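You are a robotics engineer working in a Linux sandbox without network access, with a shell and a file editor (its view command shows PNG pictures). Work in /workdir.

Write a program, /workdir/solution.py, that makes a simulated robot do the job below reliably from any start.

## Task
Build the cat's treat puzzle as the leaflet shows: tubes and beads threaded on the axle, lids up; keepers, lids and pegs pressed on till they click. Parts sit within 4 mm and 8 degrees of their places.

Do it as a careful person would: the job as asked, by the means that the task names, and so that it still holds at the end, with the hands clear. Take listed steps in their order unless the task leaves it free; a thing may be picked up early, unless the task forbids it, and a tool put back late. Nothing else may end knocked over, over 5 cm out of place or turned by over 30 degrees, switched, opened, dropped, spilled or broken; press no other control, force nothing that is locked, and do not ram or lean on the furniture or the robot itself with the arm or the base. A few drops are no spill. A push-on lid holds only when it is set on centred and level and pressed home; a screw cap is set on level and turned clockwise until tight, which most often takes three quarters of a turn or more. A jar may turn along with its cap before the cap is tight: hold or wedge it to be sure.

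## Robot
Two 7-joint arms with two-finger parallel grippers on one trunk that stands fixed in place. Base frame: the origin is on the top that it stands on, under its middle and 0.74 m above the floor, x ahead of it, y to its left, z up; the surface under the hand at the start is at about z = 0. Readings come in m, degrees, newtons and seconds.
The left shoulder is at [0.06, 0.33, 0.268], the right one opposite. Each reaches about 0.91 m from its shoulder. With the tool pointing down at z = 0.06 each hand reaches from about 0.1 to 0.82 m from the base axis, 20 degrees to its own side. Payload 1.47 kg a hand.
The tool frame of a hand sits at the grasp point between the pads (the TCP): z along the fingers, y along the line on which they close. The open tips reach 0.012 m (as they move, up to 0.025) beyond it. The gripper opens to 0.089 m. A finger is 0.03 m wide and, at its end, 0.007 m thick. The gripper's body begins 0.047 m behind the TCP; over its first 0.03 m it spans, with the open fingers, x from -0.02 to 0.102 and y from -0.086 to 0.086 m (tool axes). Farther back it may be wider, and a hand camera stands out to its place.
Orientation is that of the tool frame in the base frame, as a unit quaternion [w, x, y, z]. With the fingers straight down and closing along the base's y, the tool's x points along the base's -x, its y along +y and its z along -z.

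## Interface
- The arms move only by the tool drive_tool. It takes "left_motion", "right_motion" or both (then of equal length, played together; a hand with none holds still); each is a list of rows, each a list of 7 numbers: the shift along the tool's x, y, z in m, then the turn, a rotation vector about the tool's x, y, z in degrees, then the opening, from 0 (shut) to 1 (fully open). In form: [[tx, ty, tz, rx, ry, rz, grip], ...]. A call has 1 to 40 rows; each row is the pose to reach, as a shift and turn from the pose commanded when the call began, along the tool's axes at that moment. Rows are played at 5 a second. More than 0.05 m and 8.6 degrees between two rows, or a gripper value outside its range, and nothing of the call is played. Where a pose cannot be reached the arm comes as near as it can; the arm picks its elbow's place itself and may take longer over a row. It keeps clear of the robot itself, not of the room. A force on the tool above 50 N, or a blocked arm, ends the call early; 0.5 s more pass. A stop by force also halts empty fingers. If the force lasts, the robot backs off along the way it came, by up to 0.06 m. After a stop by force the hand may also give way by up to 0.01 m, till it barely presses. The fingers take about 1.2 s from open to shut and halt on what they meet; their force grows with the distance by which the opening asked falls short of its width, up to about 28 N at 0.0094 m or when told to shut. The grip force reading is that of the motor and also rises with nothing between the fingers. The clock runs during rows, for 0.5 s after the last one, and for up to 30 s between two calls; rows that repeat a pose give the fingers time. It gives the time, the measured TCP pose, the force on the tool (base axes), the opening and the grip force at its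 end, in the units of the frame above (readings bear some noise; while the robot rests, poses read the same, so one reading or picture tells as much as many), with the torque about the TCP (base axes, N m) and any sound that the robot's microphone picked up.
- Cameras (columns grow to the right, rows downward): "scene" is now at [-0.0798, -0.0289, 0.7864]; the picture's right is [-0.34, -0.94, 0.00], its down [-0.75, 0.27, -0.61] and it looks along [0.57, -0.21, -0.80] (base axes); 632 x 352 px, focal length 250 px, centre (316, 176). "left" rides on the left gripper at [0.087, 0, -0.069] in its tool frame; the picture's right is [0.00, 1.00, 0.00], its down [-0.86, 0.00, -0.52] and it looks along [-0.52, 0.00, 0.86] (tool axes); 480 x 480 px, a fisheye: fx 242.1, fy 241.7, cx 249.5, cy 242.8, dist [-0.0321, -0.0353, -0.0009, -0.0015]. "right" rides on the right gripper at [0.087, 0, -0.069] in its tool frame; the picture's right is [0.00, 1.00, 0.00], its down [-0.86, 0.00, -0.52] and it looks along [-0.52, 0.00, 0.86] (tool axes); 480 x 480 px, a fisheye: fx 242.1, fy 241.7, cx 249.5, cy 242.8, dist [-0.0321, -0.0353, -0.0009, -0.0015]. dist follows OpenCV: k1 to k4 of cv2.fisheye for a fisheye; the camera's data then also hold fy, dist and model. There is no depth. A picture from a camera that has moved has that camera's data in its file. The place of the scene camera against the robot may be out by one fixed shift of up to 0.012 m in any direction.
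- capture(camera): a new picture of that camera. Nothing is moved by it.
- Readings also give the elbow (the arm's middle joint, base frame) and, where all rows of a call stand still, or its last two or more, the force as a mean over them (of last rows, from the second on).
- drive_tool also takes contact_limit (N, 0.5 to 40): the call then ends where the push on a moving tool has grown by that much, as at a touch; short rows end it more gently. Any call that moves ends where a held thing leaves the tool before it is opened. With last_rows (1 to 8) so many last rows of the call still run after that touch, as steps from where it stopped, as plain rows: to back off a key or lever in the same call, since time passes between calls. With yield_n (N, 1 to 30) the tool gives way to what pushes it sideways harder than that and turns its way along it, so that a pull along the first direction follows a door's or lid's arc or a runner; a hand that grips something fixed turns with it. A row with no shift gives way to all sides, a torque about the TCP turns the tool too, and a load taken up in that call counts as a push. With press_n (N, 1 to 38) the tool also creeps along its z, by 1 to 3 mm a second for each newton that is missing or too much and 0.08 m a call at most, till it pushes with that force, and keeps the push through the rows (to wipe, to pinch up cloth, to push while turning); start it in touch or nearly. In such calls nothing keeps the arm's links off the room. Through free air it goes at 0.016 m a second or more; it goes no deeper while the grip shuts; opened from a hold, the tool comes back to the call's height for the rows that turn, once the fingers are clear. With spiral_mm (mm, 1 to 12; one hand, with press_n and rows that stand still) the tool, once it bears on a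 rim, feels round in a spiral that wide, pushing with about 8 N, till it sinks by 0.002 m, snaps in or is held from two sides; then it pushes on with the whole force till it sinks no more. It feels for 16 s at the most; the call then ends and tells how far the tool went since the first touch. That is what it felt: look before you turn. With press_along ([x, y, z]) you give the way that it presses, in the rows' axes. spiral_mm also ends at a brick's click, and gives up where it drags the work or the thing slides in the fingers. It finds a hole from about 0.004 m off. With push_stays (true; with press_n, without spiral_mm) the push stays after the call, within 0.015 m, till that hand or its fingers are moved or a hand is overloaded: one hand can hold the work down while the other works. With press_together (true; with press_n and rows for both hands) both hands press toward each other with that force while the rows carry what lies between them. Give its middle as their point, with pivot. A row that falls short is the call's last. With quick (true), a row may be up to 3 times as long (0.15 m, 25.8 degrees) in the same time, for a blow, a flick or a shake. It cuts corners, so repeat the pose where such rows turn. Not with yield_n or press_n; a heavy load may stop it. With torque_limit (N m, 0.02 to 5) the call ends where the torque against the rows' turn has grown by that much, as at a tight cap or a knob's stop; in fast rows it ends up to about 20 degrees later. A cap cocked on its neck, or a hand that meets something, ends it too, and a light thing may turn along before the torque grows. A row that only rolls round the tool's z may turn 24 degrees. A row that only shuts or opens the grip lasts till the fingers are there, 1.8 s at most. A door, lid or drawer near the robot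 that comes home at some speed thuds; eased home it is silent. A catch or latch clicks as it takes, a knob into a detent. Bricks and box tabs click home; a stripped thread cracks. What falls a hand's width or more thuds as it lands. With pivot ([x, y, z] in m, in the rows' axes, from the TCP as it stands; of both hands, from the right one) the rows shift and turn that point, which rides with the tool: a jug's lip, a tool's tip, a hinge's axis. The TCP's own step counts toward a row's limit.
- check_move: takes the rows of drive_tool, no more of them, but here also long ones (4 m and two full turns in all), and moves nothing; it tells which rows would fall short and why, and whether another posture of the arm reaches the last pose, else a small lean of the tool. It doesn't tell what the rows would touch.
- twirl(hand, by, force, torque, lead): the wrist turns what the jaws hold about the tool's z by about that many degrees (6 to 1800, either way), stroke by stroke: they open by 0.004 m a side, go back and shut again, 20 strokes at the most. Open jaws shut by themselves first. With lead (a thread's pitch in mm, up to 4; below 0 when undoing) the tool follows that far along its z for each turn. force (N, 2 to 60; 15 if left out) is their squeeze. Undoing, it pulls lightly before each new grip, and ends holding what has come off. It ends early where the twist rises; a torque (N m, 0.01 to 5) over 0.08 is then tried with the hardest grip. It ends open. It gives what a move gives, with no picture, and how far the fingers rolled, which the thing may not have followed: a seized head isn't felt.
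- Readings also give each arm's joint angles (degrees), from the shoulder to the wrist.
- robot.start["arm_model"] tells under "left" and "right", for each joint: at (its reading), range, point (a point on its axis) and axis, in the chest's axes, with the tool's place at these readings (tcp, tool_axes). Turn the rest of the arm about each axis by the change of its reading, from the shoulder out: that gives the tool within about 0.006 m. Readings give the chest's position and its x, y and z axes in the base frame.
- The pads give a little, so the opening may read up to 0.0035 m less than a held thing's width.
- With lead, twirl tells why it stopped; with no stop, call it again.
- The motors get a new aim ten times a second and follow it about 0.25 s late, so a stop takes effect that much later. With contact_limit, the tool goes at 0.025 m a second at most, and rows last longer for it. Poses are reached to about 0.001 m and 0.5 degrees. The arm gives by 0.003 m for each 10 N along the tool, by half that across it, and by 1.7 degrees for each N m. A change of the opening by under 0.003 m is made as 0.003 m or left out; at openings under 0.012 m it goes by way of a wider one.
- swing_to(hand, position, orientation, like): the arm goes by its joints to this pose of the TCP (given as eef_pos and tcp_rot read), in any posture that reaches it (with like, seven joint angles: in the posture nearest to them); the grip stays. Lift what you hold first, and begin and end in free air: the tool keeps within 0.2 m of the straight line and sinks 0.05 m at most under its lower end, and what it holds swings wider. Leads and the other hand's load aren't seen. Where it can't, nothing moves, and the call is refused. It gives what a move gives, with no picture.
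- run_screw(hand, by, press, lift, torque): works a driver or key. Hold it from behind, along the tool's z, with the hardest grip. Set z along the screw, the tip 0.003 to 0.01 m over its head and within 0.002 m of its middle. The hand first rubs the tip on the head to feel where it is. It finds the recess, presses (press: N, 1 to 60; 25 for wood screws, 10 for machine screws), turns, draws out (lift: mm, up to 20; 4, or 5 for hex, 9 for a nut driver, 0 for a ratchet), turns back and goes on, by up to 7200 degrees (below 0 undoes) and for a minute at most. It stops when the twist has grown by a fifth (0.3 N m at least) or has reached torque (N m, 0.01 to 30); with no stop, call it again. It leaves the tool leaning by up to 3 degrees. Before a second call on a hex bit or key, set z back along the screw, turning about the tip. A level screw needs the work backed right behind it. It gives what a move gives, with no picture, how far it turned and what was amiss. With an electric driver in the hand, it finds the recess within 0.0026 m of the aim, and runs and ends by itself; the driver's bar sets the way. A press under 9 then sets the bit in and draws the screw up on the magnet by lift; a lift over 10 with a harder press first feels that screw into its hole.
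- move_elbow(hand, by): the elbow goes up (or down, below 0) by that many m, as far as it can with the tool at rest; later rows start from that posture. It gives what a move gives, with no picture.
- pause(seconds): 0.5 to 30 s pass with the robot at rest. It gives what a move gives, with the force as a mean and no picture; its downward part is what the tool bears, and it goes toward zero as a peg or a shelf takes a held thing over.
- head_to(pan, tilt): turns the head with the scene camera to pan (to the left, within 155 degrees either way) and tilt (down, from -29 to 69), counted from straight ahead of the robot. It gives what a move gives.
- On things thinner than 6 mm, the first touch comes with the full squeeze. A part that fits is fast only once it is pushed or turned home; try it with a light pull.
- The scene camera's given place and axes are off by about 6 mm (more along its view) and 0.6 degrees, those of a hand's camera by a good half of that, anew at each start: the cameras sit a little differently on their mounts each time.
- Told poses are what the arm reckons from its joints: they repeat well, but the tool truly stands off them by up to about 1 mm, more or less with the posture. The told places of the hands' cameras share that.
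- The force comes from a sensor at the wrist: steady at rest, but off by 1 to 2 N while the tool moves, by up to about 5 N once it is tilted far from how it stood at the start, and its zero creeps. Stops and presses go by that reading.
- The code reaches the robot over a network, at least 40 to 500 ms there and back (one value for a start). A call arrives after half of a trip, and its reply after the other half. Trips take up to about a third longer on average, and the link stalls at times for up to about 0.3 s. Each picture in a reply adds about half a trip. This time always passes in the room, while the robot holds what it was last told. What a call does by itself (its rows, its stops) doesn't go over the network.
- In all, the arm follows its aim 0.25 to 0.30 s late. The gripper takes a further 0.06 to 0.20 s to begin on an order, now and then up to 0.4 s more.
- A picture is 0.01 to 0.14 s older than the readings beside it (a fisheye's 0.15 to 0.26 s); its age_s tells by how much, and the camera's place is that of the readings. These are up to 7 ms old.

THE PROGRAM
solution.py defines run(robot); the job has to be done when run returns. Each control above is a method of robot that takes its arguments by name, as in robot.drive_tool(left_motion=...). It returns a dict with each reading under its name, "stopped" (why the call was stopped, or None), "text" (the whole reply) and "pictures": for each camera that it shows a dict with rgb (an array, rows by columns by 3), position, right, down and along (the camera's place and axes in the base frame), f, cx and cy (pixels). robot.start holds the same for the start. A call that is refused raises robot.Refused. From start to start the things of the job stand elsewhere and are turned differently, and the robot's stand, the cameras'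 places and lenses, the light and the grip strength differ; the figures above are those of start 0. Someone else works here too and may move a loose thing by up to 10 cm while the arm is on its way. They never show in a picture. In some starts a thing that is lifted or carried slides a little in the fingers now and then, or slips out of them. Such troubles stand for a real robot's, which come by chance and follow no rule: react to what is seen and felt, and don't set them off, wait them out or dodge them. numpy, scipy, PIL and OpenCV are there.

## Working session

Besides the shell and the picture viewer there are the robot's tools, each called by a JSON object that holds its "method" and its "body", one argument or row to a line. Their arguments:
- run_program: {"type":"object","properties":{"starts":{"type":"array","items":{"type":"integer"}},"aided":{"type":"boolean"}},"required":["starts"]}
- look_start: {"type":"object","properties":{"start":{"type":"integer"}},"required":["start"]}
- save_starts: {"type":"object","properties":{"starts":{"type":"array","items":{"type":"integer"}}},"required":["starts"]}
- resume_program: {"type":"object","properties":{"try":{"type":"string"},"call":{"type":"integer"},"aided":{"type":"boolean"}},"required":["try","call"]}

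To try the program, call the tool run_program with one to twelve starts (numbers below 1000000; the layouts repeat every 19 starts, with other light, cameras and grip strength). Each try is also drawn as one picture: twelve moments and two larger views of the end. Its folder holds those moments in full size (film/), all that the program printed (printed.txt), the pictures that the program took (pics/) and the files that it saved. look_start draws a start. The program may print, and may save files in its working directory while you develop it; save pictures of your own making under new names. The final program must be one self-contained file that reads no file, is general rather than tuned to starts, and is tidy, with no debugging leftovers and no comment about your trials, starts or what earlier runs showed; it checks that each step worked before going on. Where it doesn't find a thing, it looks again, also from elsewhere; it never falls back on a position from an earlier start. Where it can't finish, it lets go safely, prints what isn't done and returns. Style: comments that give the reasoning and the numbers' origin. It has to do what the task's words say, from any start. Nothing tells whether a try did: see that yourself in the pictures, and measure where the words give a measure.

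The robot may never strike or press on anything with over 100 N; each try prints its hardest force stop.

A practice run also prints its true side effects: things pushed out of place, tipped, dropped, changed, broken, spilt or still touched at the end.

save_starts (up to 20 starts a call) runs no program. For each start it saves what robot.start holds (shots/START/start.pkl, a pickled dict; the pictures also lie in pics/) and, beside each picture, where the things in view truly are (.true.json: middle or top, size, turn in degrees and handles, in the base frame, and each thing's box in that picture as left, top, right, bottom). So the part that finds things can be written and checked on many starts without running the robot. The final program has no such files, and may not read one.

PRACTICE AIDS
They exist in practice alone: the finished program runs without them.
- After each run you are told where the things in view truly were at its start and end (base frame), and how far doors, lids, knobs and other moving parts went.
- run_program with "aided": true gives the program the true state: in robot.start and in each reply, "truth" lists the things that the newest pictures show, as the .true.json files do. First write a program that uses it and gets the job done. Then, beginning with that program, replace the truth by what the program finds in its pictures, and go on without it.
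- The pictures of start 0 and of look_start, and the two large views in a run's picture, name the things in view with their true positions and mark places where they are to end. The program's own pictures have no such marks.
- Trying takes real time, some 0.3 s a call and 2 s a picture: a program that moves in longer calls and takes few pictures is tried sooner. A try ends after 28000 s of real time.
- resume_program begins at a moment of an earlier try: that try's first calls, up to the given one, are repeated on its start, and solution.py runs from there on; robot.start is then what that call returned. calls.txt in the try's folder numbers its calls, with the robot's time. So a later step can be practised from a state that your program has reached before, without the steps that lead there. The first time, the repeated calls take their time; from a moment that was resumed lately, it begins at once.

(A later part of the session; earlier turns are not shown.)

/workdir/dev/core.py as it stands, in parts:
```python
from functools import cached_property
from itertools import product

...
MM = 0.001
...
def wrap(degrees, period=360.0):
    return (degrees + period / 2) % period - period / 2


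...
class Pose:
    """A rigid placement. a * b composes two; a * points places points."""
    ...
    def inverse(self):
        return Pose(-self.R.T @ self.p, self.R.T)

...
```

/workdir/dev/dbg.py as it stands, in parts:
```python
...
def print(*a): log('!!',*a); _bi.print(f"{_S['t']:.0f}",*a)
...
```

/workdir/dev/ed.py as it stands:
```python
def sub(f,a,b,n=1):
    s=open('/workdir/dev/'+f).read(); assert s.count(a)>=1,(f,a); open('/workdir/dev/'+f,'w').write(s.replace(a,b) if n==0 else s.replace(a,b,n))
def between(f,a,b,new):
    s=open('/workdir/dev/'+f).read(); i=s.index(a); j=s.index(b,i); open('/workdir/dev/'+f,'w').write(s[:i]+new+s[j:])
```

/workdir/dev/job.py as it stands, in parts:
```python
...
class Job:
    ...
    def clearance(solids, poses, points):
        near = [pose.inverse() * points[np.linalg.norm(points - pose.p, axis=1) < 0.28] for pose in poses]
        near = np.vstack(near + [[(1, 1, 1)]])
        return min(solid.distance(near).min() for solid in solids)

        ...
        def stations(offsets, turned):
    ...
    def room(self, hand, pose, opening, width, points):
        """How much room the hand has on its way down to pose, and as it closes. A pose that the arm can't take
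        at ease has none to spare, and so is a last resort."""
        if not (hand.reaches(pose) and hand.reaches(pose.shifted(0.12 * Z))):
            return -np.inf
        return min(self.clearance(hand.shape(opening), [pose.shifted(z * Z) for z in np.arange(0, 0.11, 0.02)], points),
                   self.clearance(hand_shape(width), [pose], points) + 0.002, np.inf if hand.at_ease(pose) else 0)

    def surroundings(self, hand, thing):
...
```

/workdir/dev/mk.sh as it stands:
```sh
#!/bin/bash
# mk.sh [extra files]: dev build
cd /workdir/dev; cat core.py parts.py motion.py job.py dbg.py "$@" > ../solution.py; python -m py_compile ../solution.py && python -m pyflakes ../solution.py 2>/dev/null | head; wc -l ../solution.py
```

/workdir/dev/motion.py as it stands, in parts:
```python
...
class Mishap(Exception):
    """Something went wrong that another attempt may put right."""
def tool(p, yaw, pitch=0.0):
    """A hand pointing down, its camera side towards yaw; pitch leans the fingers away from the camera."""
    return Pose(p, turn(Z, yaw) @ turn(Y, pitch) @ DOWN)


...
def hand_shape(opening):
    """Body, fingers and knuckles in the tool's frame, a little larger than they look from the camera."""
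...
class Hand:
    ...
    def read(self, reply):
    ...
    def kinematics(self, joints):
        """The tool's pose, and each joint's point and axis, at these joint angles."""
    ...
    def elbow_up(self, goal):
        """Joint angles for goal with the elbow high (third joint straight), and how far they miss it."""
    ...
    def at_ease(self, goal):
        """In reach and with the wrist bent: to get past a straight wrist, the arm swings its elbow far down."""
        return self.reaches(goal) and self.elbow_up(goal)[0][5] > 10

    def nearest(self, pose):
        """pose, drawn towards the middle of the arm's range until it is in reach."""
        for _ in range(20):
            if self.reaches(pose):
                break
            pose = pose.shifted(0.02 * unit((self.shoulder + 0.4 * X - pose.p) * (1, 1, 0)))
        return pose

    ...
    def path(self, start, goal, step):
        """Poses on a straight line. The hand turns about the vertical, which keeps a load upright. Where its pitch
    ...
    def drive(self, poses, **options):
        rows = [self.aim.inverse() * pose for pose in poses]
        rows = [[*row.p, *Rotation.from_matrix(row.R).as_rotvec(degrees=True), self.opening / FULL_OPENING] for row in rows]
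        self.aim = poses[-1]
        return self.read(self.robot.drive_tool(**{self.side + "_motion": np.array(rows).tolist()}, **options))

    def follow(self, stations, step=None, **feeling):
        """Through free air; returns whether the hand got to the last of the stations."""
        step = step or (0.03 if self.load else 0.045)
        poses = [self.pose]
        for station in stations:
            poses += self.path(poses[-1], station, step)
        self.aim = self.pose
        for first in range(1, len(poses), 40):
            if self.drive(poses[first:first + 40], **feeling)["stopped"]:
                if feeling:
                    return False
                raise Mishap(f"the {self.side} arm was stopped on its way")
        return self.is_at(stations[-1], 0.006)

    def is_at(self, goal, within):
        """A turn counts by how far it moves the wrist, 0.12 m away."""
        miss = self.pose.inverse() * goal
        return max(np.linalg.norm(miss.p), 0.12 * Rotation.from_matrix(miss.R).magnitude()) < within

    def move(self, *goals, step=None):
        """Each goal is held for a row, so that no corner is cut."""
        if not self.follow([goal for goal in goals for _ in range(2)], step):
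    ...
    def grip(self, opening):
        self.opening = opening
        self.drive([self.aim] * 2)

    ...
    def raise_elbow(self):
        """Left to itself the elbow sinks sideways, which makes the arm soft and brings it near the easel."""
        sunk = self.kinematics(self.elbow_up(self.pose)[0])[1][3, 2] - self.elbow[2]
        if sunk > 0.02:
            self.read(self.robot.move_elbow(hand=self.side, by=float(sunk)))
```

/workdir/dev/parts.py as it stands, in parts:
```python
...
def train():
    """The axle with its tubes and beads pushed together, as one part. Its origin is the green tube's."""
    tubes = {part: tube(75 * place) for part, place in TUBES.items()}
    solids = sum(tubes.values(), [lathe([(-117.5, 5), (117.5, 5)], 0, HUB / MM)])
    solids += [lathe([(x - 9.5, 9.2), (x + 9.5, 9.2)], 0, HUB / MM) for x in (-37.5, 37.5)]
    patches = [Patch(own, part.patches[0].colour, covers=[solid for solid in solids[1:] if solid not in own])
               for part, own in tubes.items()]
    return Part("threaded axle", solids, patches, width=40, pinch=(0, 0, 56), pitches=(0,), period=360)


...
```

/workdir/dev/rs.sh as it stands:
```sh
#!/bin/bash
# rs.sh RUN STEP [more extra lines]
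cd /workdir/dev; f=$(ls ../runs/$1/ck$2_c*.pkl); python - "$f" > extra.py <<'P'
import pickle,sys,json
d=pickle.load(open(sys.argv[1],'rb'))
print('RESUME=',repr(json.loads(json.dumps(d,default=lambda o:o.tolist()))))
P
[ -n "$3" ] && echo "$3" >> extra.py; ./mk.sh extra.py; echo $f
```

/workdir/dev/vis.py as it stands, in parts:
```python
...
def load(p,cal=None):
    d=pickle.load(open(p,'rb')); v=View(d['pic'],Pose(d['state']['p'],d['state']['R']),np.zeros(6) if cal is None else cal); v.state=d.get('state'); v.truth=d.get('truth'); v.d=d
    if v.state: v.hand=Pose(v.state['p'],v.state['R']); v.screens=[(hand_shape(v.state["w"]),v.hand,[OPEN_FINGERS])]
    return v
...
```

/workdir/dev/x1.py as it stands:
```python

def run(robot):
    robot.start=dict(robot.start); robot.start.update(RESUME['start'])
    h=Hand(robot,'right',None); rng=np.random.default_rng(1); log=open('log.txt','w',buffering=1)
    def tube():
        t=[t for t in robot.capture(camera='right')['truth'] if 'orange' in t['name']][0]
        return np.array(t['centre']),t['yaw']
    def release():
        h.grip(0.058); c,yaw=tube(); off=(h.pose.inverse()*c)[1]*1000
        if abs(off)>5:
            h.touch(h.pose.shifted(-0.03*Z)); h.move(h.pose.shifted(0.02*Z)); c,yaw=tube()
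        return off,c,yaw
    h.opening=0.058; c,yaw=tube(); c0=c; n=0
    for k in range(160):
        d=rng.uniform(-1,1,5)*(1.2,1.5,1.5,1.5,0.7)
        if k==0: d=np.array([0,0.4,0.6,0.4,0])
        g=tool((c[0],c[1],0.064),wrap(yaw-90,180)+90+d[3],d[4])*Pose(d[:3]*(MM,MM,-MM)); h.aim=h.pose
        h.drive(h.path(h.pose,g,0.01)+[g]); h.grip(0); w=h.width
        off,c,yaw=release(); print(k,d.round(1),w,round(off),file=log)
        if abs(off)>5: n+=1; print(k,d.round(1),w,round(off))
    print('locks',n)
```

{"method": "resume_program", "body": {
  "try": "028_start28",
  "call": 323,
  "aided": true
}}

```text
start 28: the program ran to its end; ended at 1399 s after 674 calls; force stops 0; side effects: cz axle is still touched; picture: runs/033_start28/film.png
truly, at the start (base frame, m): cat puzzle base middle [0.538, -0.211, 0.021], turned 70.0 degrees; upright middle [0.449, -0.631, 0.072], turned 92.0 degrees; upright middle [0.529, -0.629, 0.072], turned -88.0 degrees; axle middle [0.541, 0.043, 0.023], turned -8.0 degrees; orange treat tube middle [0.552, 0.122, 0.052], turned 82.0 degrees; green treat tube middle [0.453, 0.135, 0.052], turned 82.0 degrees; purple treat tube middle [0.651, 0.109, 0.052], turned 82.0 degrees; spacer bead middle [0.639, -0.635, 0.018], turned 92.0 degrees; spacer bead middle [0.637, -0.575, 0.018], turned 92.0 degrees; paw cup middle [0.634, -0.485, 0.025], turned 92.0 degrees; axle keeper middle [0.446, -0.561, 0.016], turned 92.0 degrees; axle keeper middle [0.526, -0.559, 0.016], turned 92.0 degrees; tube lid middle [0.663, 0.198, 0.015], turned 82.0 degrees; tube lid middle [0.564, 0.211, 0.015], turned 82.0 degrees; tube lid middle [0.465, 0.224, 0.015], turned 82.0 degrees; maze peg middle [0.435, -0.506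, 0.03], turned 92.0 degrees
truly, at the end (base frame, m): cat puzzle base middle [0.538, -0.211, 0.021], turned 70.0 degrees; upright middle [0.529, -0.086, 0.079], turned -110.0 degrees; axle middle [0.317, 0.272, 0.064], turned -80.0 degrees; orange treat tube middle [0.571, 0.124, 0.052], turned 79.0 degrees; green treat tube middle [0.319, 0.257, 0.044], turned 100.0 degrees; purple treat tube middle [0.306, 0.331, 0.044], turned 100.0 degrees; spacer bead middle [0.313, 0.294, 0.063], turned 0.0 degrees; spacer bead middle [0.331, 0.192, 0.062], turned -160.0 degrees; paw cup middle [0.634, -0.485, 0.025], turned 92.0 degrees; axle keeper middle [0.446, -0.561, 0.016], turned 92.0 degrees; axle keeper middle [0.526, -0.559, 0.016], turned 92.0 degrees; tube lid middle [0.663, 0.198, 0.015], turned 82.0 degrees; tube lid middle [0.564, 0.211, 0.015], turned 82.0 degrees; tube lid middle [0.465, 0.224, 0.015], turned 82.0 degrees; cat puzzle board middle [0.554, 0.137, 0.012], turned 82.0 degrees
16 [ 0.4 -0.8  0.8 -0.9  0.5] 0.04 9
32 [-0.3  1.4  0.4  0.6  0. ] 0.04 9
42 [-1.   1.4  0.1  0.8  0. ] 0.04 9
55 [-1.   1.3  0.4 -1.1 -0.5] 0.04 -10
62 [-0.3  0.2  0.4 -0.7 -0.1] 0.04 9
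63 [ 1.1  0.4  0.3 -1.3 -0.6] 0.04 -9
101 [-0.4 -0.7  0.7 -0.4 -0.6] 0.04 -9
109 [ 0.2  0.9  0.  -0.8 -0.6] 0.04 8
120 [-0.6 -1.4  0.8  1.4 -0.4] 0.04 -9
126 [-0.7  0.3  0.1 -0.2  0.1] 0.04 -10
152 [ 0.7 -0.3 -0.1  1.3 -0.6] 0.04 9
locks 11
```

```bash
cd /workdir/dev; python - <<'E'
from ed import *
between('x1.py','    for k in range(160):','    print(\'locks\'','''    T=[(z,0) for z in np.arange(57.5,70,0.12)]+[(z,-20) for z in np.arange(54,64,0.12)]+[(z,0) for z in np.arange(74,76.3,0.12)]
    for z,pitch in T:
        d=rng.uniform(-1,1,5)*(1.0,1.5,0,1.5,0.5)
        g=tool((c[0],c[1],0.008+z*MM),wrap(yaw-90,180)+90+d[3],pitch+d[4])*Pose(d[:3]*(MM,MM,0)); h.aim=h.pose
        h.drive(h.path(h.pose,g,0.01)+[g]); h.grip(0); w=h.width
        off,c,yaw=release(); print(z,pitch,d.round(1),w,round(off),file=log)
        if abs(off)>5: n+=1; print(round(z,1),pitch,w,round(off))
''')
E
cat core.py parts.py motion.py extra.py x1.py > ../solution.py
```

```text
(no output)
```

{"method": "resume_program", "body": {
  "try": "028_start28",
  "call": 323,
  "aided": true
}}

```text
start 28: the program ran to its end; ended at 1573 s after 837 calls; force stops 0; side effects: cz axle is still touched; picture: runs/034_start28/film.png
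truly, at the start (base frame, m): cat puzzle base middle [0.538, -0.211, 0.021], turned 70.0 degrees; upright middle [0.449, -0.631, 0.072], turned 92.0 degrees; upright middle [0.529, -0.629, 0.072], turned -88.0 degrees; axle middle [0.541, 0.043, 0.023], turned -8.0 degrees; orange treat tube middle [0.552, 0.122, 0.052], turned 82.0 degrees; green treat tube middle [0.453, 0.135, 0.052], turned 82.0 degrees; purple treat tube middle [0.651, 0.109, 0.052], turned 82.0 degrees; spacer bead middle [0.639, -0.635, 0.018], turned 92.0 degrees; spacer bead middle [0.637, -0.575, 0.018], turned 92.0 degrees; paw cup middle [0.634, -0.485, 0.025], turned 92.0 degrees; axle keeper middle [0.446, -0.561, 0.016], turned 92.0 degrees; axle keeper middle [0.526, -0.559, 0.016], turned 92.0 degrees; tube lid middle [0.663, 0.198, 0.015], turned 82.0 degrees; tube lid middle [0.564, 0.211, 0.015], turned 82.0 degrees; tube lid middle [0.465, 0.224, 0.015], turned 82.0 degrees; maze peg middle [0.435, -0.506, 0.03], turned 92.0 degrees
truly, at the end (base frame, m): cat puzzle base middle [0.538, -0.211, 0.021], turned 70.0 degrees; upright middle [0.529, -0.086, 0.079], turned -110.0 degrees; axle middle [0.317, 0.272, 0.064], turned -80.0 degrees; orange treat tube middle [0.585, 0.117, 0.052], turned 80.0 degrees; green treat tube middle [0.319, 0.257, 0.044], turned 101.0 degrees; purple treat tube middle [0.306, 0.331, 0.044], turned 100.0 degrees; spacer bead middle [0.313, 0.294, 0.063], turned 0.0 degrees; spacer bead middle [0.331, 0.192, 0.062], turned -160.0 degrees; paw cup middle [0.634, -0.485, 0.025], turned 92.0 degrees; axle keeper middle [0.446, -0.561, 0.016], turned 92.0 degrees; axle keeper middle [0.526, -0.559, 0.016], turned 92.0 degrees; tube lid middle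 [0.663, 0.198, 0.015], turned 82.0 degrees; tube lid middle [0.564, 0.211, 0.015], turned 82.0 degrees; tube lid middle [0.465, 0.224, 0.015], turned 82.0 degrees; cat puzzle board middle [0.554, 0.137, 0.012], turned 82.0 degrees
locks 0
```

```bash
cd /workdir/dev; cat > e9.py <<'E'
from ed import *
sub('parts.py','width=40, pinch=(0, 0, 56)','width=40, pinch=(0, 0, 60)',0)
between('motion.py','    def follow(self','    def is_at(','''    def follow(self, stations, step=None, **feeling):
        """Through free air; returns whether the hand got to the last of the stations.
        The elbow sinks as the hand turns, so it is brought up again after every 70 degrees."""
        step = step or (0.03 if self.load else 0.045)
        poses = [self.pose]
        for station in stations:
            poses += self.path(poses[-1], station, step)
        turned = np.cumsum(Rotation.from_matrix([a.R.T @ b.R for a, b in zip(poses, poses[1:])]).magnitude())
        stages = np.degrees(turned) // 70 + np.arange(len(turned)) // 40
        self.aim = self.pose
        for stage in np.unique(stages):
            if stage:
                self.raise_elbow()
            if self.drive(list(compress(poses[1:], stages == stage)), **feeling)["stopped"]:
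                self.raise_elbow()
                if feeling:
                    return False
                raise Mishap(f"the {self.side} arm was stopped on its way")
        return self.is_at(stations[-1], 0.006)

''')
sub('core.py','from itertools import product','from itertools import compress, product')
E
python e9.py; grep -n "pinch=(0, 0, 60)" parts.py | cut -c1-80; ./rs.sh 027_start28 13 "STOP_AT=17
_h=Thing.holds
def _holds(s,towards,pitches=None):
    if pitches==(-20,) and s.part is ORANGE and _S['att']==13: log('yaw',_err(ORANGE,s.pose)); s.pose=standing(s.pose.p,s.pose.yaw+10)
    return _h(s,towards,pitches)
Thing.holds=_holds"
```

```text
169:    return Part("threaded axle", solids, patches, width=40, pinch=(0, 0, 60)
194:ORANGE, GREEN, PURPLE = (plain(name + " tube", tube(), colour, width=40, pin
1981 ../solution.py
../runs/027_start28/ck13_c318.pkl
```

{"method": "resume_program", "body": {
  "try": "028_start28",
  "call": 333,
  "aided": true
}}

```text
start 28: the program ran to its end; ended at 954 s after 144 calls; force stops 0; side effects: none; picture: runs/035_start28/film.png
truly, at the start (base frame, m): cat puzzle base middle [0.538, -0.211, 0.021], turned 70.0 degrees; upright middle [0.449, -0.631, 0.072], turned 92.0 degrees; upright middle [0.529, -0.629, 0.072], turned -88.0 degrees; axle middle [0.541, 0.043, 0.023], turned -8.0 degrees; orange treat tube middle [0.552, 0.122, 0.052], turned 82.0 degrees; green treat tube middle [0.453, 0.135, 0.052], turned 82.0 degrees; purple treat tube middle [0.651, 0.109, 0.052], turned 82.0 degrees; spacer bead middle [0.639, -0.635, 0.018], turned 92.0 degrees; spacer bead middle [0.637, -0.575, 0.018], turned 92.0 degrees; paw cup middle [0.634, -0.485, 0.025], turned 92.0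 degrees; axle keeper middle [0.446, -0.561, 0.016], turned 92.0 degrees; axle keeper middle [0.526, -0.559, 0.016], turned 92.0 degrees; tube lid middle [0.663, 0.198, 0.015], turned 82.0 degrees; tube lid middle [0.564, 0.211, 0.015], turned 82.0 degrees; tube lid middle [0.465, 0.224, 0.015], turned 82.0 degrees; maze peg middle [0.435, -0.506, 0.03], turned 92.0 degrees
truly, at the end (base frame, m): cat puzzle base middle [0.538, -0.211, 0.021], turned 70.0 degrees; upright middle [0.452, -0.303, 0.079], turned 70.0 degrees; upright middle [0.529, -0.086, 0.079], turned -110.0 degrees; axle middle [0.49, -0.196, 0.125], turned -109.0 degrees; orange treat tube middle [0.466, -0.265, 0.104], turned -109.0 degrees; green treat tube middle [0.49, -0.193, 0.104], turned 71.0 degrees; purple treat tube middle [0.516, -0.123, 0.104], turned 71.0 degrees; spacer bead middle [0.503, -0.158, 0.124], turned -19.0 degrees; spacer bead middle [0.478, -0.229, 0.124], turned -19.0 degrees; paw cup middle [0.634, -0.485, 0.025], turned 92.0 degrees; axle keeper middle [0.446, -0.561, 0.016], turned 92.0 degrees; axle keeper middle [0.526, -0.559, 0.016], turned 92.0 degrees; tube lid middle [0.663, 0.198, 0.015], turned 82.0 degrees; tube lid middle [0.564, 0.211, 0.015], turned 82.0 degrees; tube lid middle [0.465, 0.224, 0.015], turned 82.0 degrees; maze peg middle [0.435, -0.507, 0.03], turned 92.0 degrees
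701 thread_tube: the orange tube is not where it seemed to be, or out of reach
954 Not done: spacing the tubes, first keeper, second keeper, lid on the orange tube, lid on the green tube, lid on the purple tube, peg 1, peg 2, peg 3, peg 4, cup
954 end 144 calls 320 pics
```

```bash
cd /workdir/dev; ./lg 035_start28 20 110 '^(?!.*(truth [a-z]|pic |check lid))' 70 150
```

```text
c24 fit check orange tube#1 d [-0.5 -0.2 0. ] [0. 0. 0.3] m 0.87 tilt 90 vs truth [-0.5 -0.9 -0.2 -89.7]
c26 touch close_on<pick<take_by< short -0.0 [463.7 140.9 34.9] F [-0.4 0.4 0.4]
c27 grip 0.000 w 0.0575 F [-0.4 0.3 0.7] J [37 52 10 72 9 68 51]
c27 spot right orange tube [453. 135.3 8. ] -140 heading 130 for
c30 move_elbow right 0.040149560111866545 [18. 47. 17. 85. 50. 73. -104.]
c32 STOP row 18 (right hand): the arm was blocked (forearm on someth None drive<touch<set_down<stand_up<thread_tube [12. 55. 23. 83. 52. 72. -132.] [-
c32 touch set_down<stand_up<thre short 60.7 [467.7 133.3 83.5] F [0.2 0.6 -0.2]
c33 grip 0.058 w 0.0584 F [-0.3 0.4 0. ] J [12 54 23 83 52 72 -132]
c43 find orange tube 0.98 t0 z8 [-0. -0.4 0. -0.2] 0.98 t0 z8 [-0. -0.4 -0. -0.2]
c43 find orange tube#1
c43 identified orange tube [463. 138.6 8. ] 47 tilt 0
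c43 pick right orange tube w 40 room 24.8 heading 47 lean 0 tips z 44.1 snags 970 [0. 0. 60.]
c47 fit check orange tube d [0.4 0.2 0. ] [0. 0. 0.] m 1.00 vs truth [0.3 -0.3 0. -0.2]
c49 touch close_on<pick<take_by< short 0.2 [463.7 138.4 68.2] F [-0.3 0.7 0.2]
c50 grip 0.000 w 0.04 F [-0.5 0.7 0.5] J [48 39 1 89 -2 52 3]
c52 STOP row 16 (right hand): touch mu None drive<touch<set_down<thread_tube
c52 touch set_down<thread_tube short 49.9 [345.1 107.7 60.4] F [-0.5 0.4 0.7]
c53 grip 0.058 w 0.0575 F [-0.5 0.5 0.1] J [46 24 12 116 -8 41 -38]
c62 fit sight_axle axle d [-0.4 0.2 -1. ] [0.5 0.1 -0.2] m 1.00 true z [0.057, 0.07] vs truth [-1. 1.1 -0.1 -0. ] tip [336.3 157.4 61.1]
c62 yaw vs truth [-0.1 -0.3 0. -0.2]
c62 pick right orange tube w 40 room 21.4 heading 110 lean 20 tips z 32.4 snags 0 [0. 0. 60.]
c66 fit check orange tube d [0.5 0. 0. ] [0. 0. 0.] m 0.93 vs truth [0.4 -0.3 -0. 9.8]
c68 touch close_on<pick<thread_t short 0.6 [345.4 107.8 60.6] F [-0.3 0.7 0.2]
c69 grip 0.000 w 0.0396 F [-0.1 1. 0.6] J [42 20 11 126 30 27 -83]
c73 load orange tube slid [0. 0. 0.] refit [-0. 0.1 -1.9] m 0.88 vs truth [-0.5 0. 0.2 9.8]
c76 steer [341.1 127.2 61.4] lag [0.6 -0.4 -0.3] F [-0.5 0.4 -0.5] M [-0.6 -0.9 -0.2] FL [-0.8 2.6 -1.3]
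c77 steer [341.7 129.7 60.8] lag [-0.9 2.1 0.3] F [0.7 -3.5 0.5] M [-0.6 -0.4 0. ] FL [-1.6 6. -1. ]
c78 steer [341.8 126.9 61.5] lag [-0.1 -0.1 -0.4] F [-0.3 0.6 -0.5] M [-0.9 -0.6 -0.2] FL [-1. 2.8 -1.3]
c79 steer [339.4 126.6 61.4] lag [0.5 -0.1 -0.3] F [0. 0.6 -0.5] M [-0.9 -0.2 0. ] FL [-0.9 2.7 -1.2]
c80 steer [339. 130.9 60.8] lag [0. 0.6 0.3] F [-0.8 -0.9 -0.8] M [-0.9 -0.7 0.1] FL [-0.7 4. -1. ]
c81 steer [338.6 134.4 61.5] lag [-0. -0.5 -0.4] F [-0.8 0.7 -1. ] M [-1. -0.7 0. ] FL [-0.6 2.8 -0.8]
c82 steer [337.7 136.4 61.3] lag [0.5 -0. -0.2] F [-0.6 0.5 -0.8] M [-0.7 -0.6 0. ] FL [-0.7 2.6 -1.4]
c83 steer [337.2 142.8 60.6] lag [-0.3 0.9 0.5] F [-0.1 -2.1 -0.5] M [-0.6 -0.6 0.3] FL [-1.2 5.1 -1.5]
c84 steer [337.4 146.1 60.6] lag [-1.8 4.9 0.5] F [0.7 -9.3 0.7] M [-0.9 -0.7 1.5] FL [-1.9 11.8 -1.6]
c85 steer [337.5 144.5 60.6] lag [-0.1 1.6 0. ] F [-0.1 -4.2 0.6] M [-0.8 -0.3 1.4] FL [-0.9 7.8 -1.6]
c86 grip 0.044 w 0.0444 F [-0.4 0.6 -0.1] J [48 23 10 122 25 22 -66]
c87 grip 0.000 w 0.0396 F [-0.2 0.6 0.2] J [48 23 10 122 25 22 -66]
c88 steer [335.3 155.9 61.1] lag [-1.1 2.4 0. ] F [0.4 -4.7 1.9] M [-1.6 -1.3 1.1] FL [-1.9 6.8 -1.5]
c89 steer [334.4 161.4 61.1] lag [-1.5 4.2 0. ] F [0.2 -8.7 3.1] M [-1.5 -1.2 3.3] FL [-1.8 10.4 -1.8]
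c90 steer [334.4 160.9 61. ] lag [0. 0.5 0.1] F [-0.1 -1.9 0.4] M [-0.9 -0.7 1. ] FL [-1.1 5.4 -1.8]
c91 grip 0.044 w 0.0437 F [-0.4 0.6 0. ] J [50 24 10 120 24 23 -64]
c92 grip 0.000 w 0.04 F [-0.4 0.5 0.2] J [50 24 10 120 24 23 -64]
c93 steer [331.2 173.1 61.8] lag [0.2 -0.2 -0.7] F [0.1 0. 0.5] M [-1.3 -0.8 0.5] FL [-1.6 2.9 -1.3]
c94 steer [330.9 178.7 61.7] lag [-0.7 1.5 -0.6] F [-0.2 -4.5 2.7] M [-1.3 -1.3 3.1] FL [-1.5 6.8 -1.5]
c95 steer [329.6 185.1 61.6] lag [-0.8 2.4 -0.5] F [-0.5 -5.5 3.9] M [-1.9 -1.3 3.4] FL [-1.5 7.5 -1.8]
c96 steer [330.2 184.2 61.7] lag [-0.6 0.9 -0.1] F [0.6 -2.2 0.7] M [-0.9 -1. 0.8] FL [-2. 5.7 -1.4]
c97 grip 0.052 w 0.0515 F [-0.5 0.6 -0.2] J [53 27 8 116 23 24 -62]
c98 STEP 14 centre_axle
c98 pick right orange tube w 40 room 12.6 heading 100 lean 20 tips z 32.4 snags 0 [0. 0. 60.]
c101 fit check orange tube d [0.4 -1. 0. ] [0. 0. 0.] m 0.97 vs truth [-0.1 -0.1 0. -0. ]
c103 touch close_on<pick<centre_a short 0.7 [331.2 182.4 60.7] F [-0.2 0.5 0. ]
c104 grip 0.000 w 0.04 F [-0.3 0.5 0.2] J [53 27 7 116 25 24 -63]
c105 grip 0.020 w 0.0196 F [-0.9 2.7 -1.3] J [-3 -22 -34 165 22 48 -130]
c107 grip 0.000 w 0.0099 F [-0.9 2.5 -1.2] J [-4 -20 -36 164 21 50 -132]
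c109 grip 0.052 w 0.0515 F [-0.4 0.6 -0.1] J [53 27 7 116 25 24 -62]
```

```bash
cd /workdir/dev; python - <<'E'
exec(open('vis.py').read())
class R: start=pickle.load(open('/workdir/shots/28/start.pkl','rb'))
h=Hand(R,'right',None)
for J in ([12,55,23,83,52,72,-132],[-15,76,69,88,0,59,-89],[21,24,34,126,84,20,52]):
    pose,pts,ax=h.kinematics(np.array(J,float)); print(pose.p); print(np.c_[pts,ax,pose.inverse()*pts].round(3))
E
cp /workdir/runs/028_start28/film/11_820s.png /workdir/v/a.png
```

```text
[0.4705 0.1321 0.082 ]
[[ 0.06  -0.33   0.268  0.     0.     1.     0.159 -0.603 -0.168]
 [ 0.06  -0.33   0.268 -0.208  0.978  0.     0.159 -0.603 -0.168]
 [ 0.295 -0.28   0.436  0.801  0.17   0.574  0.269 -0.383 -0.327]
 [ 0.318 -0.254  0.397 -0.411  0.854  0.32   0.233 -0.35  -0.307]
 [ 0.557 -0.071  0.215  0.53   0.509 -0.678  0.051 -0.056 -0.247]
 [ 0.557 -0.071  0.215  0.332  0.612  0.718  0.051 -0.056 -0.247]
 [ 0.557  0.022  0.135 -0.579  0.733 -0.357 -0.     0.    -0.15 ]]
[0.4555 0.1345 0.1153]
[[ 0.06  -0.33   0.268  0.     0.     1.    -0.011 -0.613 -0.14 ]
 [ 0.06  -0.33   0.268  0.259  0.966  0.    -0.011 -0.613 -0.14 ]
 [ 0.335 -0.404  0.339  0.937 -0.251  0.242 -0.008 -0.453 -0.385]
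 [ 0.352 -0.357  0.321 -0.125  0.405  0.906 -0.007 -0.409 -0.357]
 [ 0.546 -0.081  0.224  0.358  0.87  -0.339 -0.001 -0.076 -0.247]
 [ 0.546 -0.081  0.224 -0.126  0.405  0.906 -0.001 -0.076 -0.247]
 [ 0.547  0.031  0.174 -0.609  0.69  -0.392 -0.     0.    -0.15 ]]
[0.3462 0.1405 0.076 ]
[[ 0.06  -0.33   0.268  0.     0.     1.     0.158  0.356 -0.434]
 [ 0.06  -0.33   0.268 -0.358  0.934  0.     0.158  0.356 -0.434]
 [ 0.171 -0.287  0.536  0.38   0.146  0.914 -0.05   0.239 -0.605]
 [ 0.198 -0.246  0.518 -0.774  0.591  0.227 -0.063  0.206 -0.566]
 [ 0.309 -0.01   0.283  0.187  0.556 -0.81  -0.047  0.06  -0.247]
 [ 0.309 -0.01   0.283  0.521  0.643  0.562 -0.047  0.06  -0.247]
 [ 0.363  0.035  0.181 -0.11   0.703 -0.703 -0.     0.    -0.15 ]]
```

```bash
cd /workdir/dev; cat > e10.py <<'E'
from ed import *
sub('motion.py','''    def nearest(self, pose):''','''    def wrist_room(self, goal, points):
        """The sixth joint's housing stands off the tool's axis: about 190 mm long and 100 thick."""
        _, joints, axes = self.kinematics(self.elbow_up(goal)[0])
        return min(np.linalg.norm(points - joints[5] - along * axes[5], axis=1).min() for along in (-0.045, 0, 0.045)) - 0.05

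    def nearest(self, pose):''')
sub('job.py','''                   self.clearance(hand_shape(width), [pose], points) + 0.002, np.inf if hand.at_ease(pose) else 0)''',
'''                   self.clearance(hand_shape(width), [pose], points) + 0.002,
                   hand.wrist_room(pose, points), np.inf if hand.at_ease(pose) else 0)''')
E
python e10.py; ./mk.sh
```

```text
1980 ../solution.py
```

{"method": "run_program", "body": {
  "starts": [33,34,35,36,37,38],
  "aided": true
}}

```text
start 33: the program ran to its end; ended at 1653 s after 764 calls; force stops 0; side effects: none; picture: runs/036_start33/film.png
truly, at the start (base frame, m): cat puzzle base middle [0.531, -0.146, 0.021], turned 107.0 degrees; upright middle [0.445, -0.585, 0.072], turned 90.0 degrees; upright middle [0.525, -0.585, 0.072], turned -90.0 degrees; axle middle [0.584, 0.08, 0.023], turned 0.0 degrees; orange treat tube middle [0.584, 0.16, 0.052], turned 90.0 degrees; green treat tube middle [0.484, 0.16, 0.052], turned 90.0 degrees; purple treat tube middle [0.684, 0.16, 0.052], turned 90.0 degrees; spacer bead middle [0.635, -0.595, 0.018], turned 90.0 degrees; spacer bead middle [0.635, -0.535, 0.018], turned 90.0 degrees; paw cup middle [0.635, -0.445, 0.025], turned 90.0 degrees; axle keeper middle [0.445, -0.515, 0.016], turned 90.0 degrees; axle keeper middle [0.525, -0.515, 0.016], turned 90.0 degrees; tube lid middle [0.684, 0.25, 0.015], turned 90.0 degrees; tube lid middle [0.584, 0.25, 0.015], turned 90.0 degrees; tube lid middle [0.484, 0.25, 0.015], turned 90.0 degrees; maze peg middle [0.435, -0.46, 0.03], turned 90.0 degrees
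truly, at the end (base frame, m): cat puzzle base middle [0.531, -0.146, 0.021], turned 107.0 degrees; upright middle [0.516, -0.271, 0.079], turned 107.0 degrees; upright middle [0.45, -0.05, 0.079], turned -73.0 degrees; orange treat tube middle [0.505, -0.232, 0.104], turned 107.0 degrees; green treat tube middle [0.483, -0.16, 0.104], turned 107.0 degrees; purple treat tube middle [0.461, -0.086, 0.104], turned 107.0 degrees; paw cup middle [0.551, -0.036, 0.032], turned 107.0 degrees; axle keeper middle [0.516, -0.271, 0.144], turned 107.0 degrees; axle keeper middle [0.45, -0.05, 0.144], turned 107.0 degrees; tube lid middle [0.461, -0.086, 0.148], turned 109.0 degrees; tube lid middle [0.483, -0.16, 0.148], turned -75.0 degrees; tube lid middle [0.505, -0.232, 0.148], turned 107.0 degrees; maze peg middle [0.586, -0.205, 0.037], turned 107.0 degrees; maze peg middle [0.63, -0.241, 0.037], turned 106.0 degrees; maze peg middle [0.603, -0.149, 0.037], turned 107.0 degrees; maze peg middle [0.558, -0.113, 0.037], turned 106.0 degrees
1653 The puzzle is built.
1653 end 764 calls 86 pics

start 34: the program ran to its end; ended at 1420 s after 702 calls; force stops 0; side effects: none; picture: runs/036_start34/film.png
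truly, at the start (base frame, m): cat puzzle base middle [0.509, -0.192, 0.021], turned 94.0 degrees; upright middle [0.445, -0.635, 0.072], turned 90.0 degrees; upright middle [0.525, -0.635, 0.072], turned -90.0 degrees; axle middle [0.54, 0.034, 0.023], turned -8.0 degrees; orange treat tube middle [0.551, 0.113, 0.052], turned 82.0 degrees; green treat tube middle [0.452, 0.127, 0.052], turned 82.0 degrees; purple treat tube middle [0.651, 0.1, 0.052], turned 82.0 degrees; spacer bead middle [0.635, -0.645, 0.018], turned 90.0 degrees; spacer bead middle [0.635, -0.585, 0.018], turned 90.0 degrees; paw cup middle [0.635, -0.495, 0.025], turned 90.0 degrees; axle keeper middle [0.445, -0.565, 0.016], turned 90.0 degrees; axle keeper middle [0.525, -0.565, 0.016], turned 90.0 degrees; tube lid middle [0.663, 0.189, 0.015], turned 82.0 degrees; tube lid middle [0.564, 0.203, 0.015], turned 82.0 degrees; tube lid middle [0.465, 0.217, 0.015], turned 82.0 degrees; maze peg middle [0.435, -0.51, 0.03], turned 90.0 degrees
truly, at the end (base frame, m): cat puzzle base middle [0.509, -0.192, 0.021], turned 94.0 degrees; upright middle [0.468, -0.311, 0.079], turned 94.0 degrees; upright middle [0.451, -0.081, 0.079], turned -86.0 degrees; orange treat tube middle [0.466, -0.273, 0.104], turned 94.0 degrees; green treat tube middle [0.46, -0.195, 0.104], turned 94.0 degrees; purple treat tube middle [0.454, -0.12, 0.104], turned 94.0 degrees; paw cup middle [0.553, -0.089, 0.032], turned 95.0 degrees; axle keeper middle [0.451, -0.081, 0.144], turned 94.0 degrees; axle keeper middle [0.468, -0.311, 0.144], turned 94.0 degrees; tube lid middle [0.454, -0.12, 0.148], turned 95.0 degrees; tube lid middle [0.46, -0.195, 0.148], turned 97.0 degrees; tube lid middle [0.466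, -0.273, 0.148], turned 95.0 degrees; maze peg middle [0.55, -0.261, 0.038], turned 94.0 degrees; maze peg middle [0.578, -0.211, 0.037], turned 94.0 degrees; maze peg middle [0.585, -0.307, 0.037], turned 94.0 degrees; maze peg middle [0.543, -0.166, 0.037], turned 94.0 degrees
128 fit_upright: the upright is not where it seemed to be
1420 The puzzle is built.
1420 end 702 calls 89 pics

start 35: the program ran to its end; ended at 1933 s after 775 calls; force stops 0; side effects: none; picture: runs/036_start35/film.png
truly, at the start (base frame, m): cat puzzle base middle [0.522, -0.225, 0.021], turned 89.0 degrees; upright middle [0.445, -0.635, 0.072], turned 90.0 degrees; upright middle [0.525, -0.635, 0.072], turned -90.0 degrees; axle middle [0.583, 0.045, 0.023], turned 2.0 degrees; orange treat tube middle [0.58, 0.125, 0.052], turned 92.0 degrees; green treat tube middle [0.48, 0.121, 0.052], turned 92.0 degrees; purple treat tube middle [0.68, 0.128, 0.052], turned 92.0 degrees; spacer bead middle [0.635, -0.645, 0.018], turned 90.0 degrees; spacer bead middle [0.635, -0.585, 0.018], turned 90.0 degrees; paw cup middle [0.635, -0.495, 0.025], turned 90.0 degrees; axle keeper middle [0.445, -0.565, 0.016], turned 90.0 degrees; axle keeper middle [0.525, -0.565, 0.016], turned 90.0 degrees; tube lid middle [0.677, 0.218, 0.015], turned 92.0 degrees; tube lid middle [0.577, 0.215, 0.015], turned 92.0 degrees; tube lid middle [0.477, 0.211, 0.015], turned 92.0 degrees; maze peg middle [0.435, -0.51, 0.03], turned 90.0 degrees
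truly, at the end (base frame, m): cat puzzle base middle [0.522, -0.225, 0.021], turned 89.0 degrees; upright middle [0.471, -0.339, 0.079], turned 89.0 degrees; upright middle [0.474, -0.109, 0.079], turned -91.0 degrees; orange treat tube middle [0.471, -0.299, 0.104], turned 89.0 degrees; green treat tube middle [0.472, -0.224, 0.104], turned 89.0 degrees; purple treat tube middle [0.474, -0.148, 0.104], turned 89.0 degrees; spacer bead middle [0.472, -0.262, 0.124], turned -1.0 degrees; spacer bead middle [0.473, -0.187, 0.124], turned -1.0 degrees; paw cup middle [0.575, -0.126, 0.032], turned 89.0 degrees; axle keeper middle [0.471, -0.339, 0.144], turned 89.0 degrees; axle keeper middle [0.474, -0.109, 0.144], turned 90.0 degrees; tube lid middle [0.474, -0.148, 0.148], turned 89.0 degrees; tube lid middle [0.472, -0.224, 0.148], turned -91.0 degrees; tube lid middle [0.471, -0.299, 0.148], turned 90.0 degrees; maze peg middle [0.558, -0.202, 0.037], turned 89.0 degrees; maze peg middle [0.557, -0.298, 0.037], turned 89.0 degrees
1257 fit_lid: the lid slipped out of the fingers
1391 fit_lid: the lid is not where it seemed to be, or out of reach
1492 fit_lid: the lid slipped out of the fingers
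1586 fit_lid: the lid had to be moved first
1932 The puzzle is built.
1932 end 775 calls 102 pics

start 36: the program ran to its end; ended at 1659 s after 781 calls; force stops 0; side effects: none; picture: runs/036_start36/film.png
truly, at the start (base frame, m): cat puzzle base middle [0.563, -0.22, 0.021], turned 69.0 degrees; upright middle [0.445, -0.635, 0.072], turned 90.0 degrees; upright middle [0.525, -0.635, 0.072], turned -90.0 degrees; axle middle [0.574, 0.04, 0.023], turned -2.0 degrees; orange treat tube middle [0.576, 0.12, 0.052], turned 88.0 degrees; green treat tube middle [0.476, 0.122, 0.052], turned 88.0 degrees; purple treat tube middle [0.676, 0.117, 0.052], turned 88.0 degrees; spacer bead middle [0.635, -0.645, 0.018], turned 90.0 degrees; spacer bead middle [0.635, -0.585, 0.018], turned 90.0 degrees; paw cup middle [0.635, -0.495, 0.025], turned 90.0 degrees; axle keeper middle [0.445, -0.565, 0.016], turned 90.0 degrees; axle keeper middle [0.525, -0.565, 0.016], turned 90.0 degrees; tube lid middle [0.679, 0.207, 0.015], turned 88.0 degrees; tube lid middle [0.579, 0.21, 0.015], turned 88.0 degrees; tube lid middle [0.479, 0.212, 0.015], turned 88.0 degrees; maze peg middle [0.435, -0.51, 0.03], turned 90.0 degrees
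truly, at the end (base frame, m): cat puzzle base middle [0.563, -0.22, 0.021], turned 69.0 degrees; upright middle [0.476, -0.31, 0.079], turned 69.0 degrees; upright middle [0.557, -0.095, 0.079], turned -111.0 degrees; orange treat tube middle [0.49, -0.272, 0.104], turned 69.0 degrees; green treat tube middle [0.517, -0.202, 0.104], turned 69.0 degrees; purple treat tube middle [0.544, -0.13, 0.104], turned 69.0 degrees; spacer bead middle [0.53, -0.167, 0.124], turned -21.0 degrees; spacer bead middle [0.504, -0.237, 0.124], turned -21.0 degrees; paw cup middle [0.648, -0.145, 0.032], turned 69.0 degrees; axle keeper middle [0.557, -0.095, 0.144], turned 69.0 degrees; axle keeper middle [0.476, -0.31, 0.144], turned 69.0 degrees; tube lid middle [0.544, -0.13, 0.148], turned 69.0 degrees; tube lid middle [0.517, -0.202, 0.148], turned 66.0 degrees; tube lid middle [0.49, -0.272, 0.148], turned 68.0 degrees; maze peg middle [0.571, -0.3, 0.037], turned 69.0 degrees; maze peg middle [0.618, -0.267, 0.037], turned 69.0 degrees
1137 fit_lid: the lid slipped out of the fingers
1227 fit_lid: the lid slipped out of the fingers
1336 fit_lid: the lid had to be moved first
1658 The puzzle is built.
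1658 end 781 calls 98 pics

start 37: the program ran to its end; ended at 609 s after 310 calls; force stops 0; side effects: none; picture: runs/036_start37/film.png
truly, at the start (base frame, m): cat puzzle base middle [0.527, -0.243, 0.021], turned 85.0 degrees; upright middle [0.445, -0.635, 0.072], turned 90.0 degrees; upright middle [0.525, -0.635, 0.072], turned -90.0 degrees; axle middle [0.521, 0.046, 0.023], turned -6.0 degrees; orange treat tube middle [0.53, 0.125, 0.052], turned 84.0 degrees; green treat tube middle [0.431, 0.136, 0.052], turned 84.0 degrees; purple treat tube middle [0.63, 0.114, 0.052], turned 84.0 degrees; spacer bead middle [0.635, -0.645, 0.018], turned 90.0 degrees; spacer bead middle [0.635, -0.585, 0.018], turned 90.0 degrees; paw cup middle [0.635, -0.495, 0.025], turned 90.0 degrees; axle keeper middle [0.445, -0.565, 0.016], turned 90.0 degrees; axle keeper middle [0.525, -0.565, 0.016], turned 90.0 degrees; tube lid middle [0.64, 0.204, 0.015], turned 84.0 degrees; tube lid middle [0.54, 0.215, 0.015], turned 84.0 degrees; tube lid middle [0.441, 0.226, 0.015], turned 84.0 degrees; maze peg middle [0.435, -0.51, 0.03], turned 90.0 degrees
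truly, at the end (base frame, m): cat puzzle base middle [0.526, -0.243, 0.021], turned 85.0 degrees; upright middle [0.467, -0.353, 0.079], turned 85.0 degrees; upright middle [0.486, -0.124, 0.079], turned -95.0 degrees; axle middle [0.521, 0.046, 0.023], turned -6.0 degrees; orange treat tube middle [0.53, 0.125, 0.052], turned 84.0 degrees; green treat tube middle [0.431, 0.136, 0.052], turned 84.0 degrees; purple treat tube middle [0.316, 0.14, 0.044], turned 101.0 degrees; spacer bead middle [0.635, -0.645, 0.018], turned 90.0 degrees; spacer bead middle [0.635, -0.585, 0.018], turned 90.0 degrees; paw cup middle [0.635, -0.495, 0.025], turned 90.0 degrees; axle keeper middle [0.445, -0.565, 0.016], turned 90.0 degrees; axle keeper middle [0.525, -0.565, 0.016], turned 90.0 degrees; tube lid middle [0.64, 0.204, 0.015], turned 84.0 degrees; tube lid middle [0.54, 0.215, 0.015], turned 84.0 degrees; tube lid middle [0.441, 0.226, 0.015], turned 84.0 degrees; maze peg middle [0.435, -0.51, 0.03], turned 90.0 degrees
318 thread_tube: the axle is not where it seemed to be, or out of reach
348 thread_tube: the axle is not where it seemed to be, or out of reach
381 thread_tube: the axle is not where it seemed to be, or out of reach
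411 thread_tube: the axle is not where it seemed to be, or out of reach
441 thread_tube: the axle is not where it seemed to be, or out of reach
474 thread_tube: the axle is not where it seemed to be, or out of reach
506 thread_tube: the axle is not where it seemed to be, or out of reach
538 thread_tube: the axle is not where it seemed to be, or out of reach
570 thread_tube: the axle is not where it seemed to be, or out of reach
602 thread_tube: the axle is not where it seemed to be, or out of reach
609 Not done: purple tube, first bead, green tube, second bead, pushing the axle on, orange tube, centring the axle, letting go of the axle, hanging the axle, spacing the tubes, first keeper, second keeper, lid on the orange tube, lid on the green tube, lid on the purple tube, peg 1, peg 2, peg 3, peg 4, cup
609 end 310 calls 76 pics

start 38: the program ran to its end; ended at 2073 s after 1002 calls; force stops 0; side effects: none; picture: runs/036_start38/film.png
truly, at the start (base frame, m): cat puzzle base middle [0.542, -0.225, 0.021], turned 108.0 degrees; upright middle [0.454, -0.643, 0.072], turned 94.0 degrees; upright middle [0.534, -0.638, 0.072], turned -86.0 degrees; axle middle [0.548, 0.026, 0.023], turned 5.0 degrees; orange treat tube middle [0.541, 0.106, 0.052], turned 95.0 degrees; green treat tube middle [0.442, 0.097, 0.052], turned 95.0 degrees; purple treat tube middle [0.641, 0.115, 0.052], turned 95.0 degrees; spacer bead middle [0.644, -0.64, 0.018], turned 94.0 degrees; spacer bead middle [0.64, -0.581, 0.018], turned 94.0 degrees; paw cup middle [0.635, -0.491, 0.025], turned 94.0 degrees; axle keeper middle [0.45, -0.573, 0.016], turned 94.0 degrees; axle keeper middle [0.529, -0.568, 0.016], turned 94.0 degrees; tube lid middle [0.633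, 0.204, 0.015], turned 95.0 degrees; tube lid middle [0.534, 0.196, 0.015], turned 95.0 degrees; tube lid middle [0.434, 0.187, 0.015], turned 95.0 degrees; maze peg middle [0.436, -0.519, 0.03], turned 94.0 degrees
truly, at the end (base frame, m): cat puzzle base middle [0.54, -0.226, 0.021], turned 108.0 degrees; upright middle [0.527, -0.35, 0.079], turned 107.0 degrees; upright middle [0.458, -0.131, 0.079], turned -72.0 degrees; orange treat tube middle [0.516, -0.313, 0.104], turned 107.0 degrees; green treat tube middle [0.493, -0.241, 0.104], turned 107.0 degrees; purple treat tube middle [0.471, -0.168, 0.104], turned 107.0 degrees; paw cup middle [0.56, -0.115, 0.032], turned 111.0 degrees; axle keeper middle [0.527, -0.35, 0.144], turned 107.0 degrees; axle keeper middle [0.458, -0.131, 0.144], turned 107.0 degrees; tube lid middle [0.471, -0.168, 0.148], turned -72.0 degrees; tube lid middle [0.493, -0.241, 0.148], turned -73.0 degrees; tube lid middle [0.516, -0.313, 0.148], turned 107.0 degrees; maze peg middle [0.641, -0.32, 0.038], turned 114.0 degrees; maze peg middle [0.612, -0.228, 0.038], turned 103.0 degrees; maze peg middle [0.567, -0.192, 0.037], turned 87.0 degrees; maze peg middle [0.596, -0.283, 0.037], turned 54.0 degrees
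288 fit_upright: the upright doesn't go in
1803 fit_peg: the peg had to be moved first
1898 fit_peg: the peg had to be moved first
2073 The puzzle is built.
2073 end 1002 calls 156 pics
```

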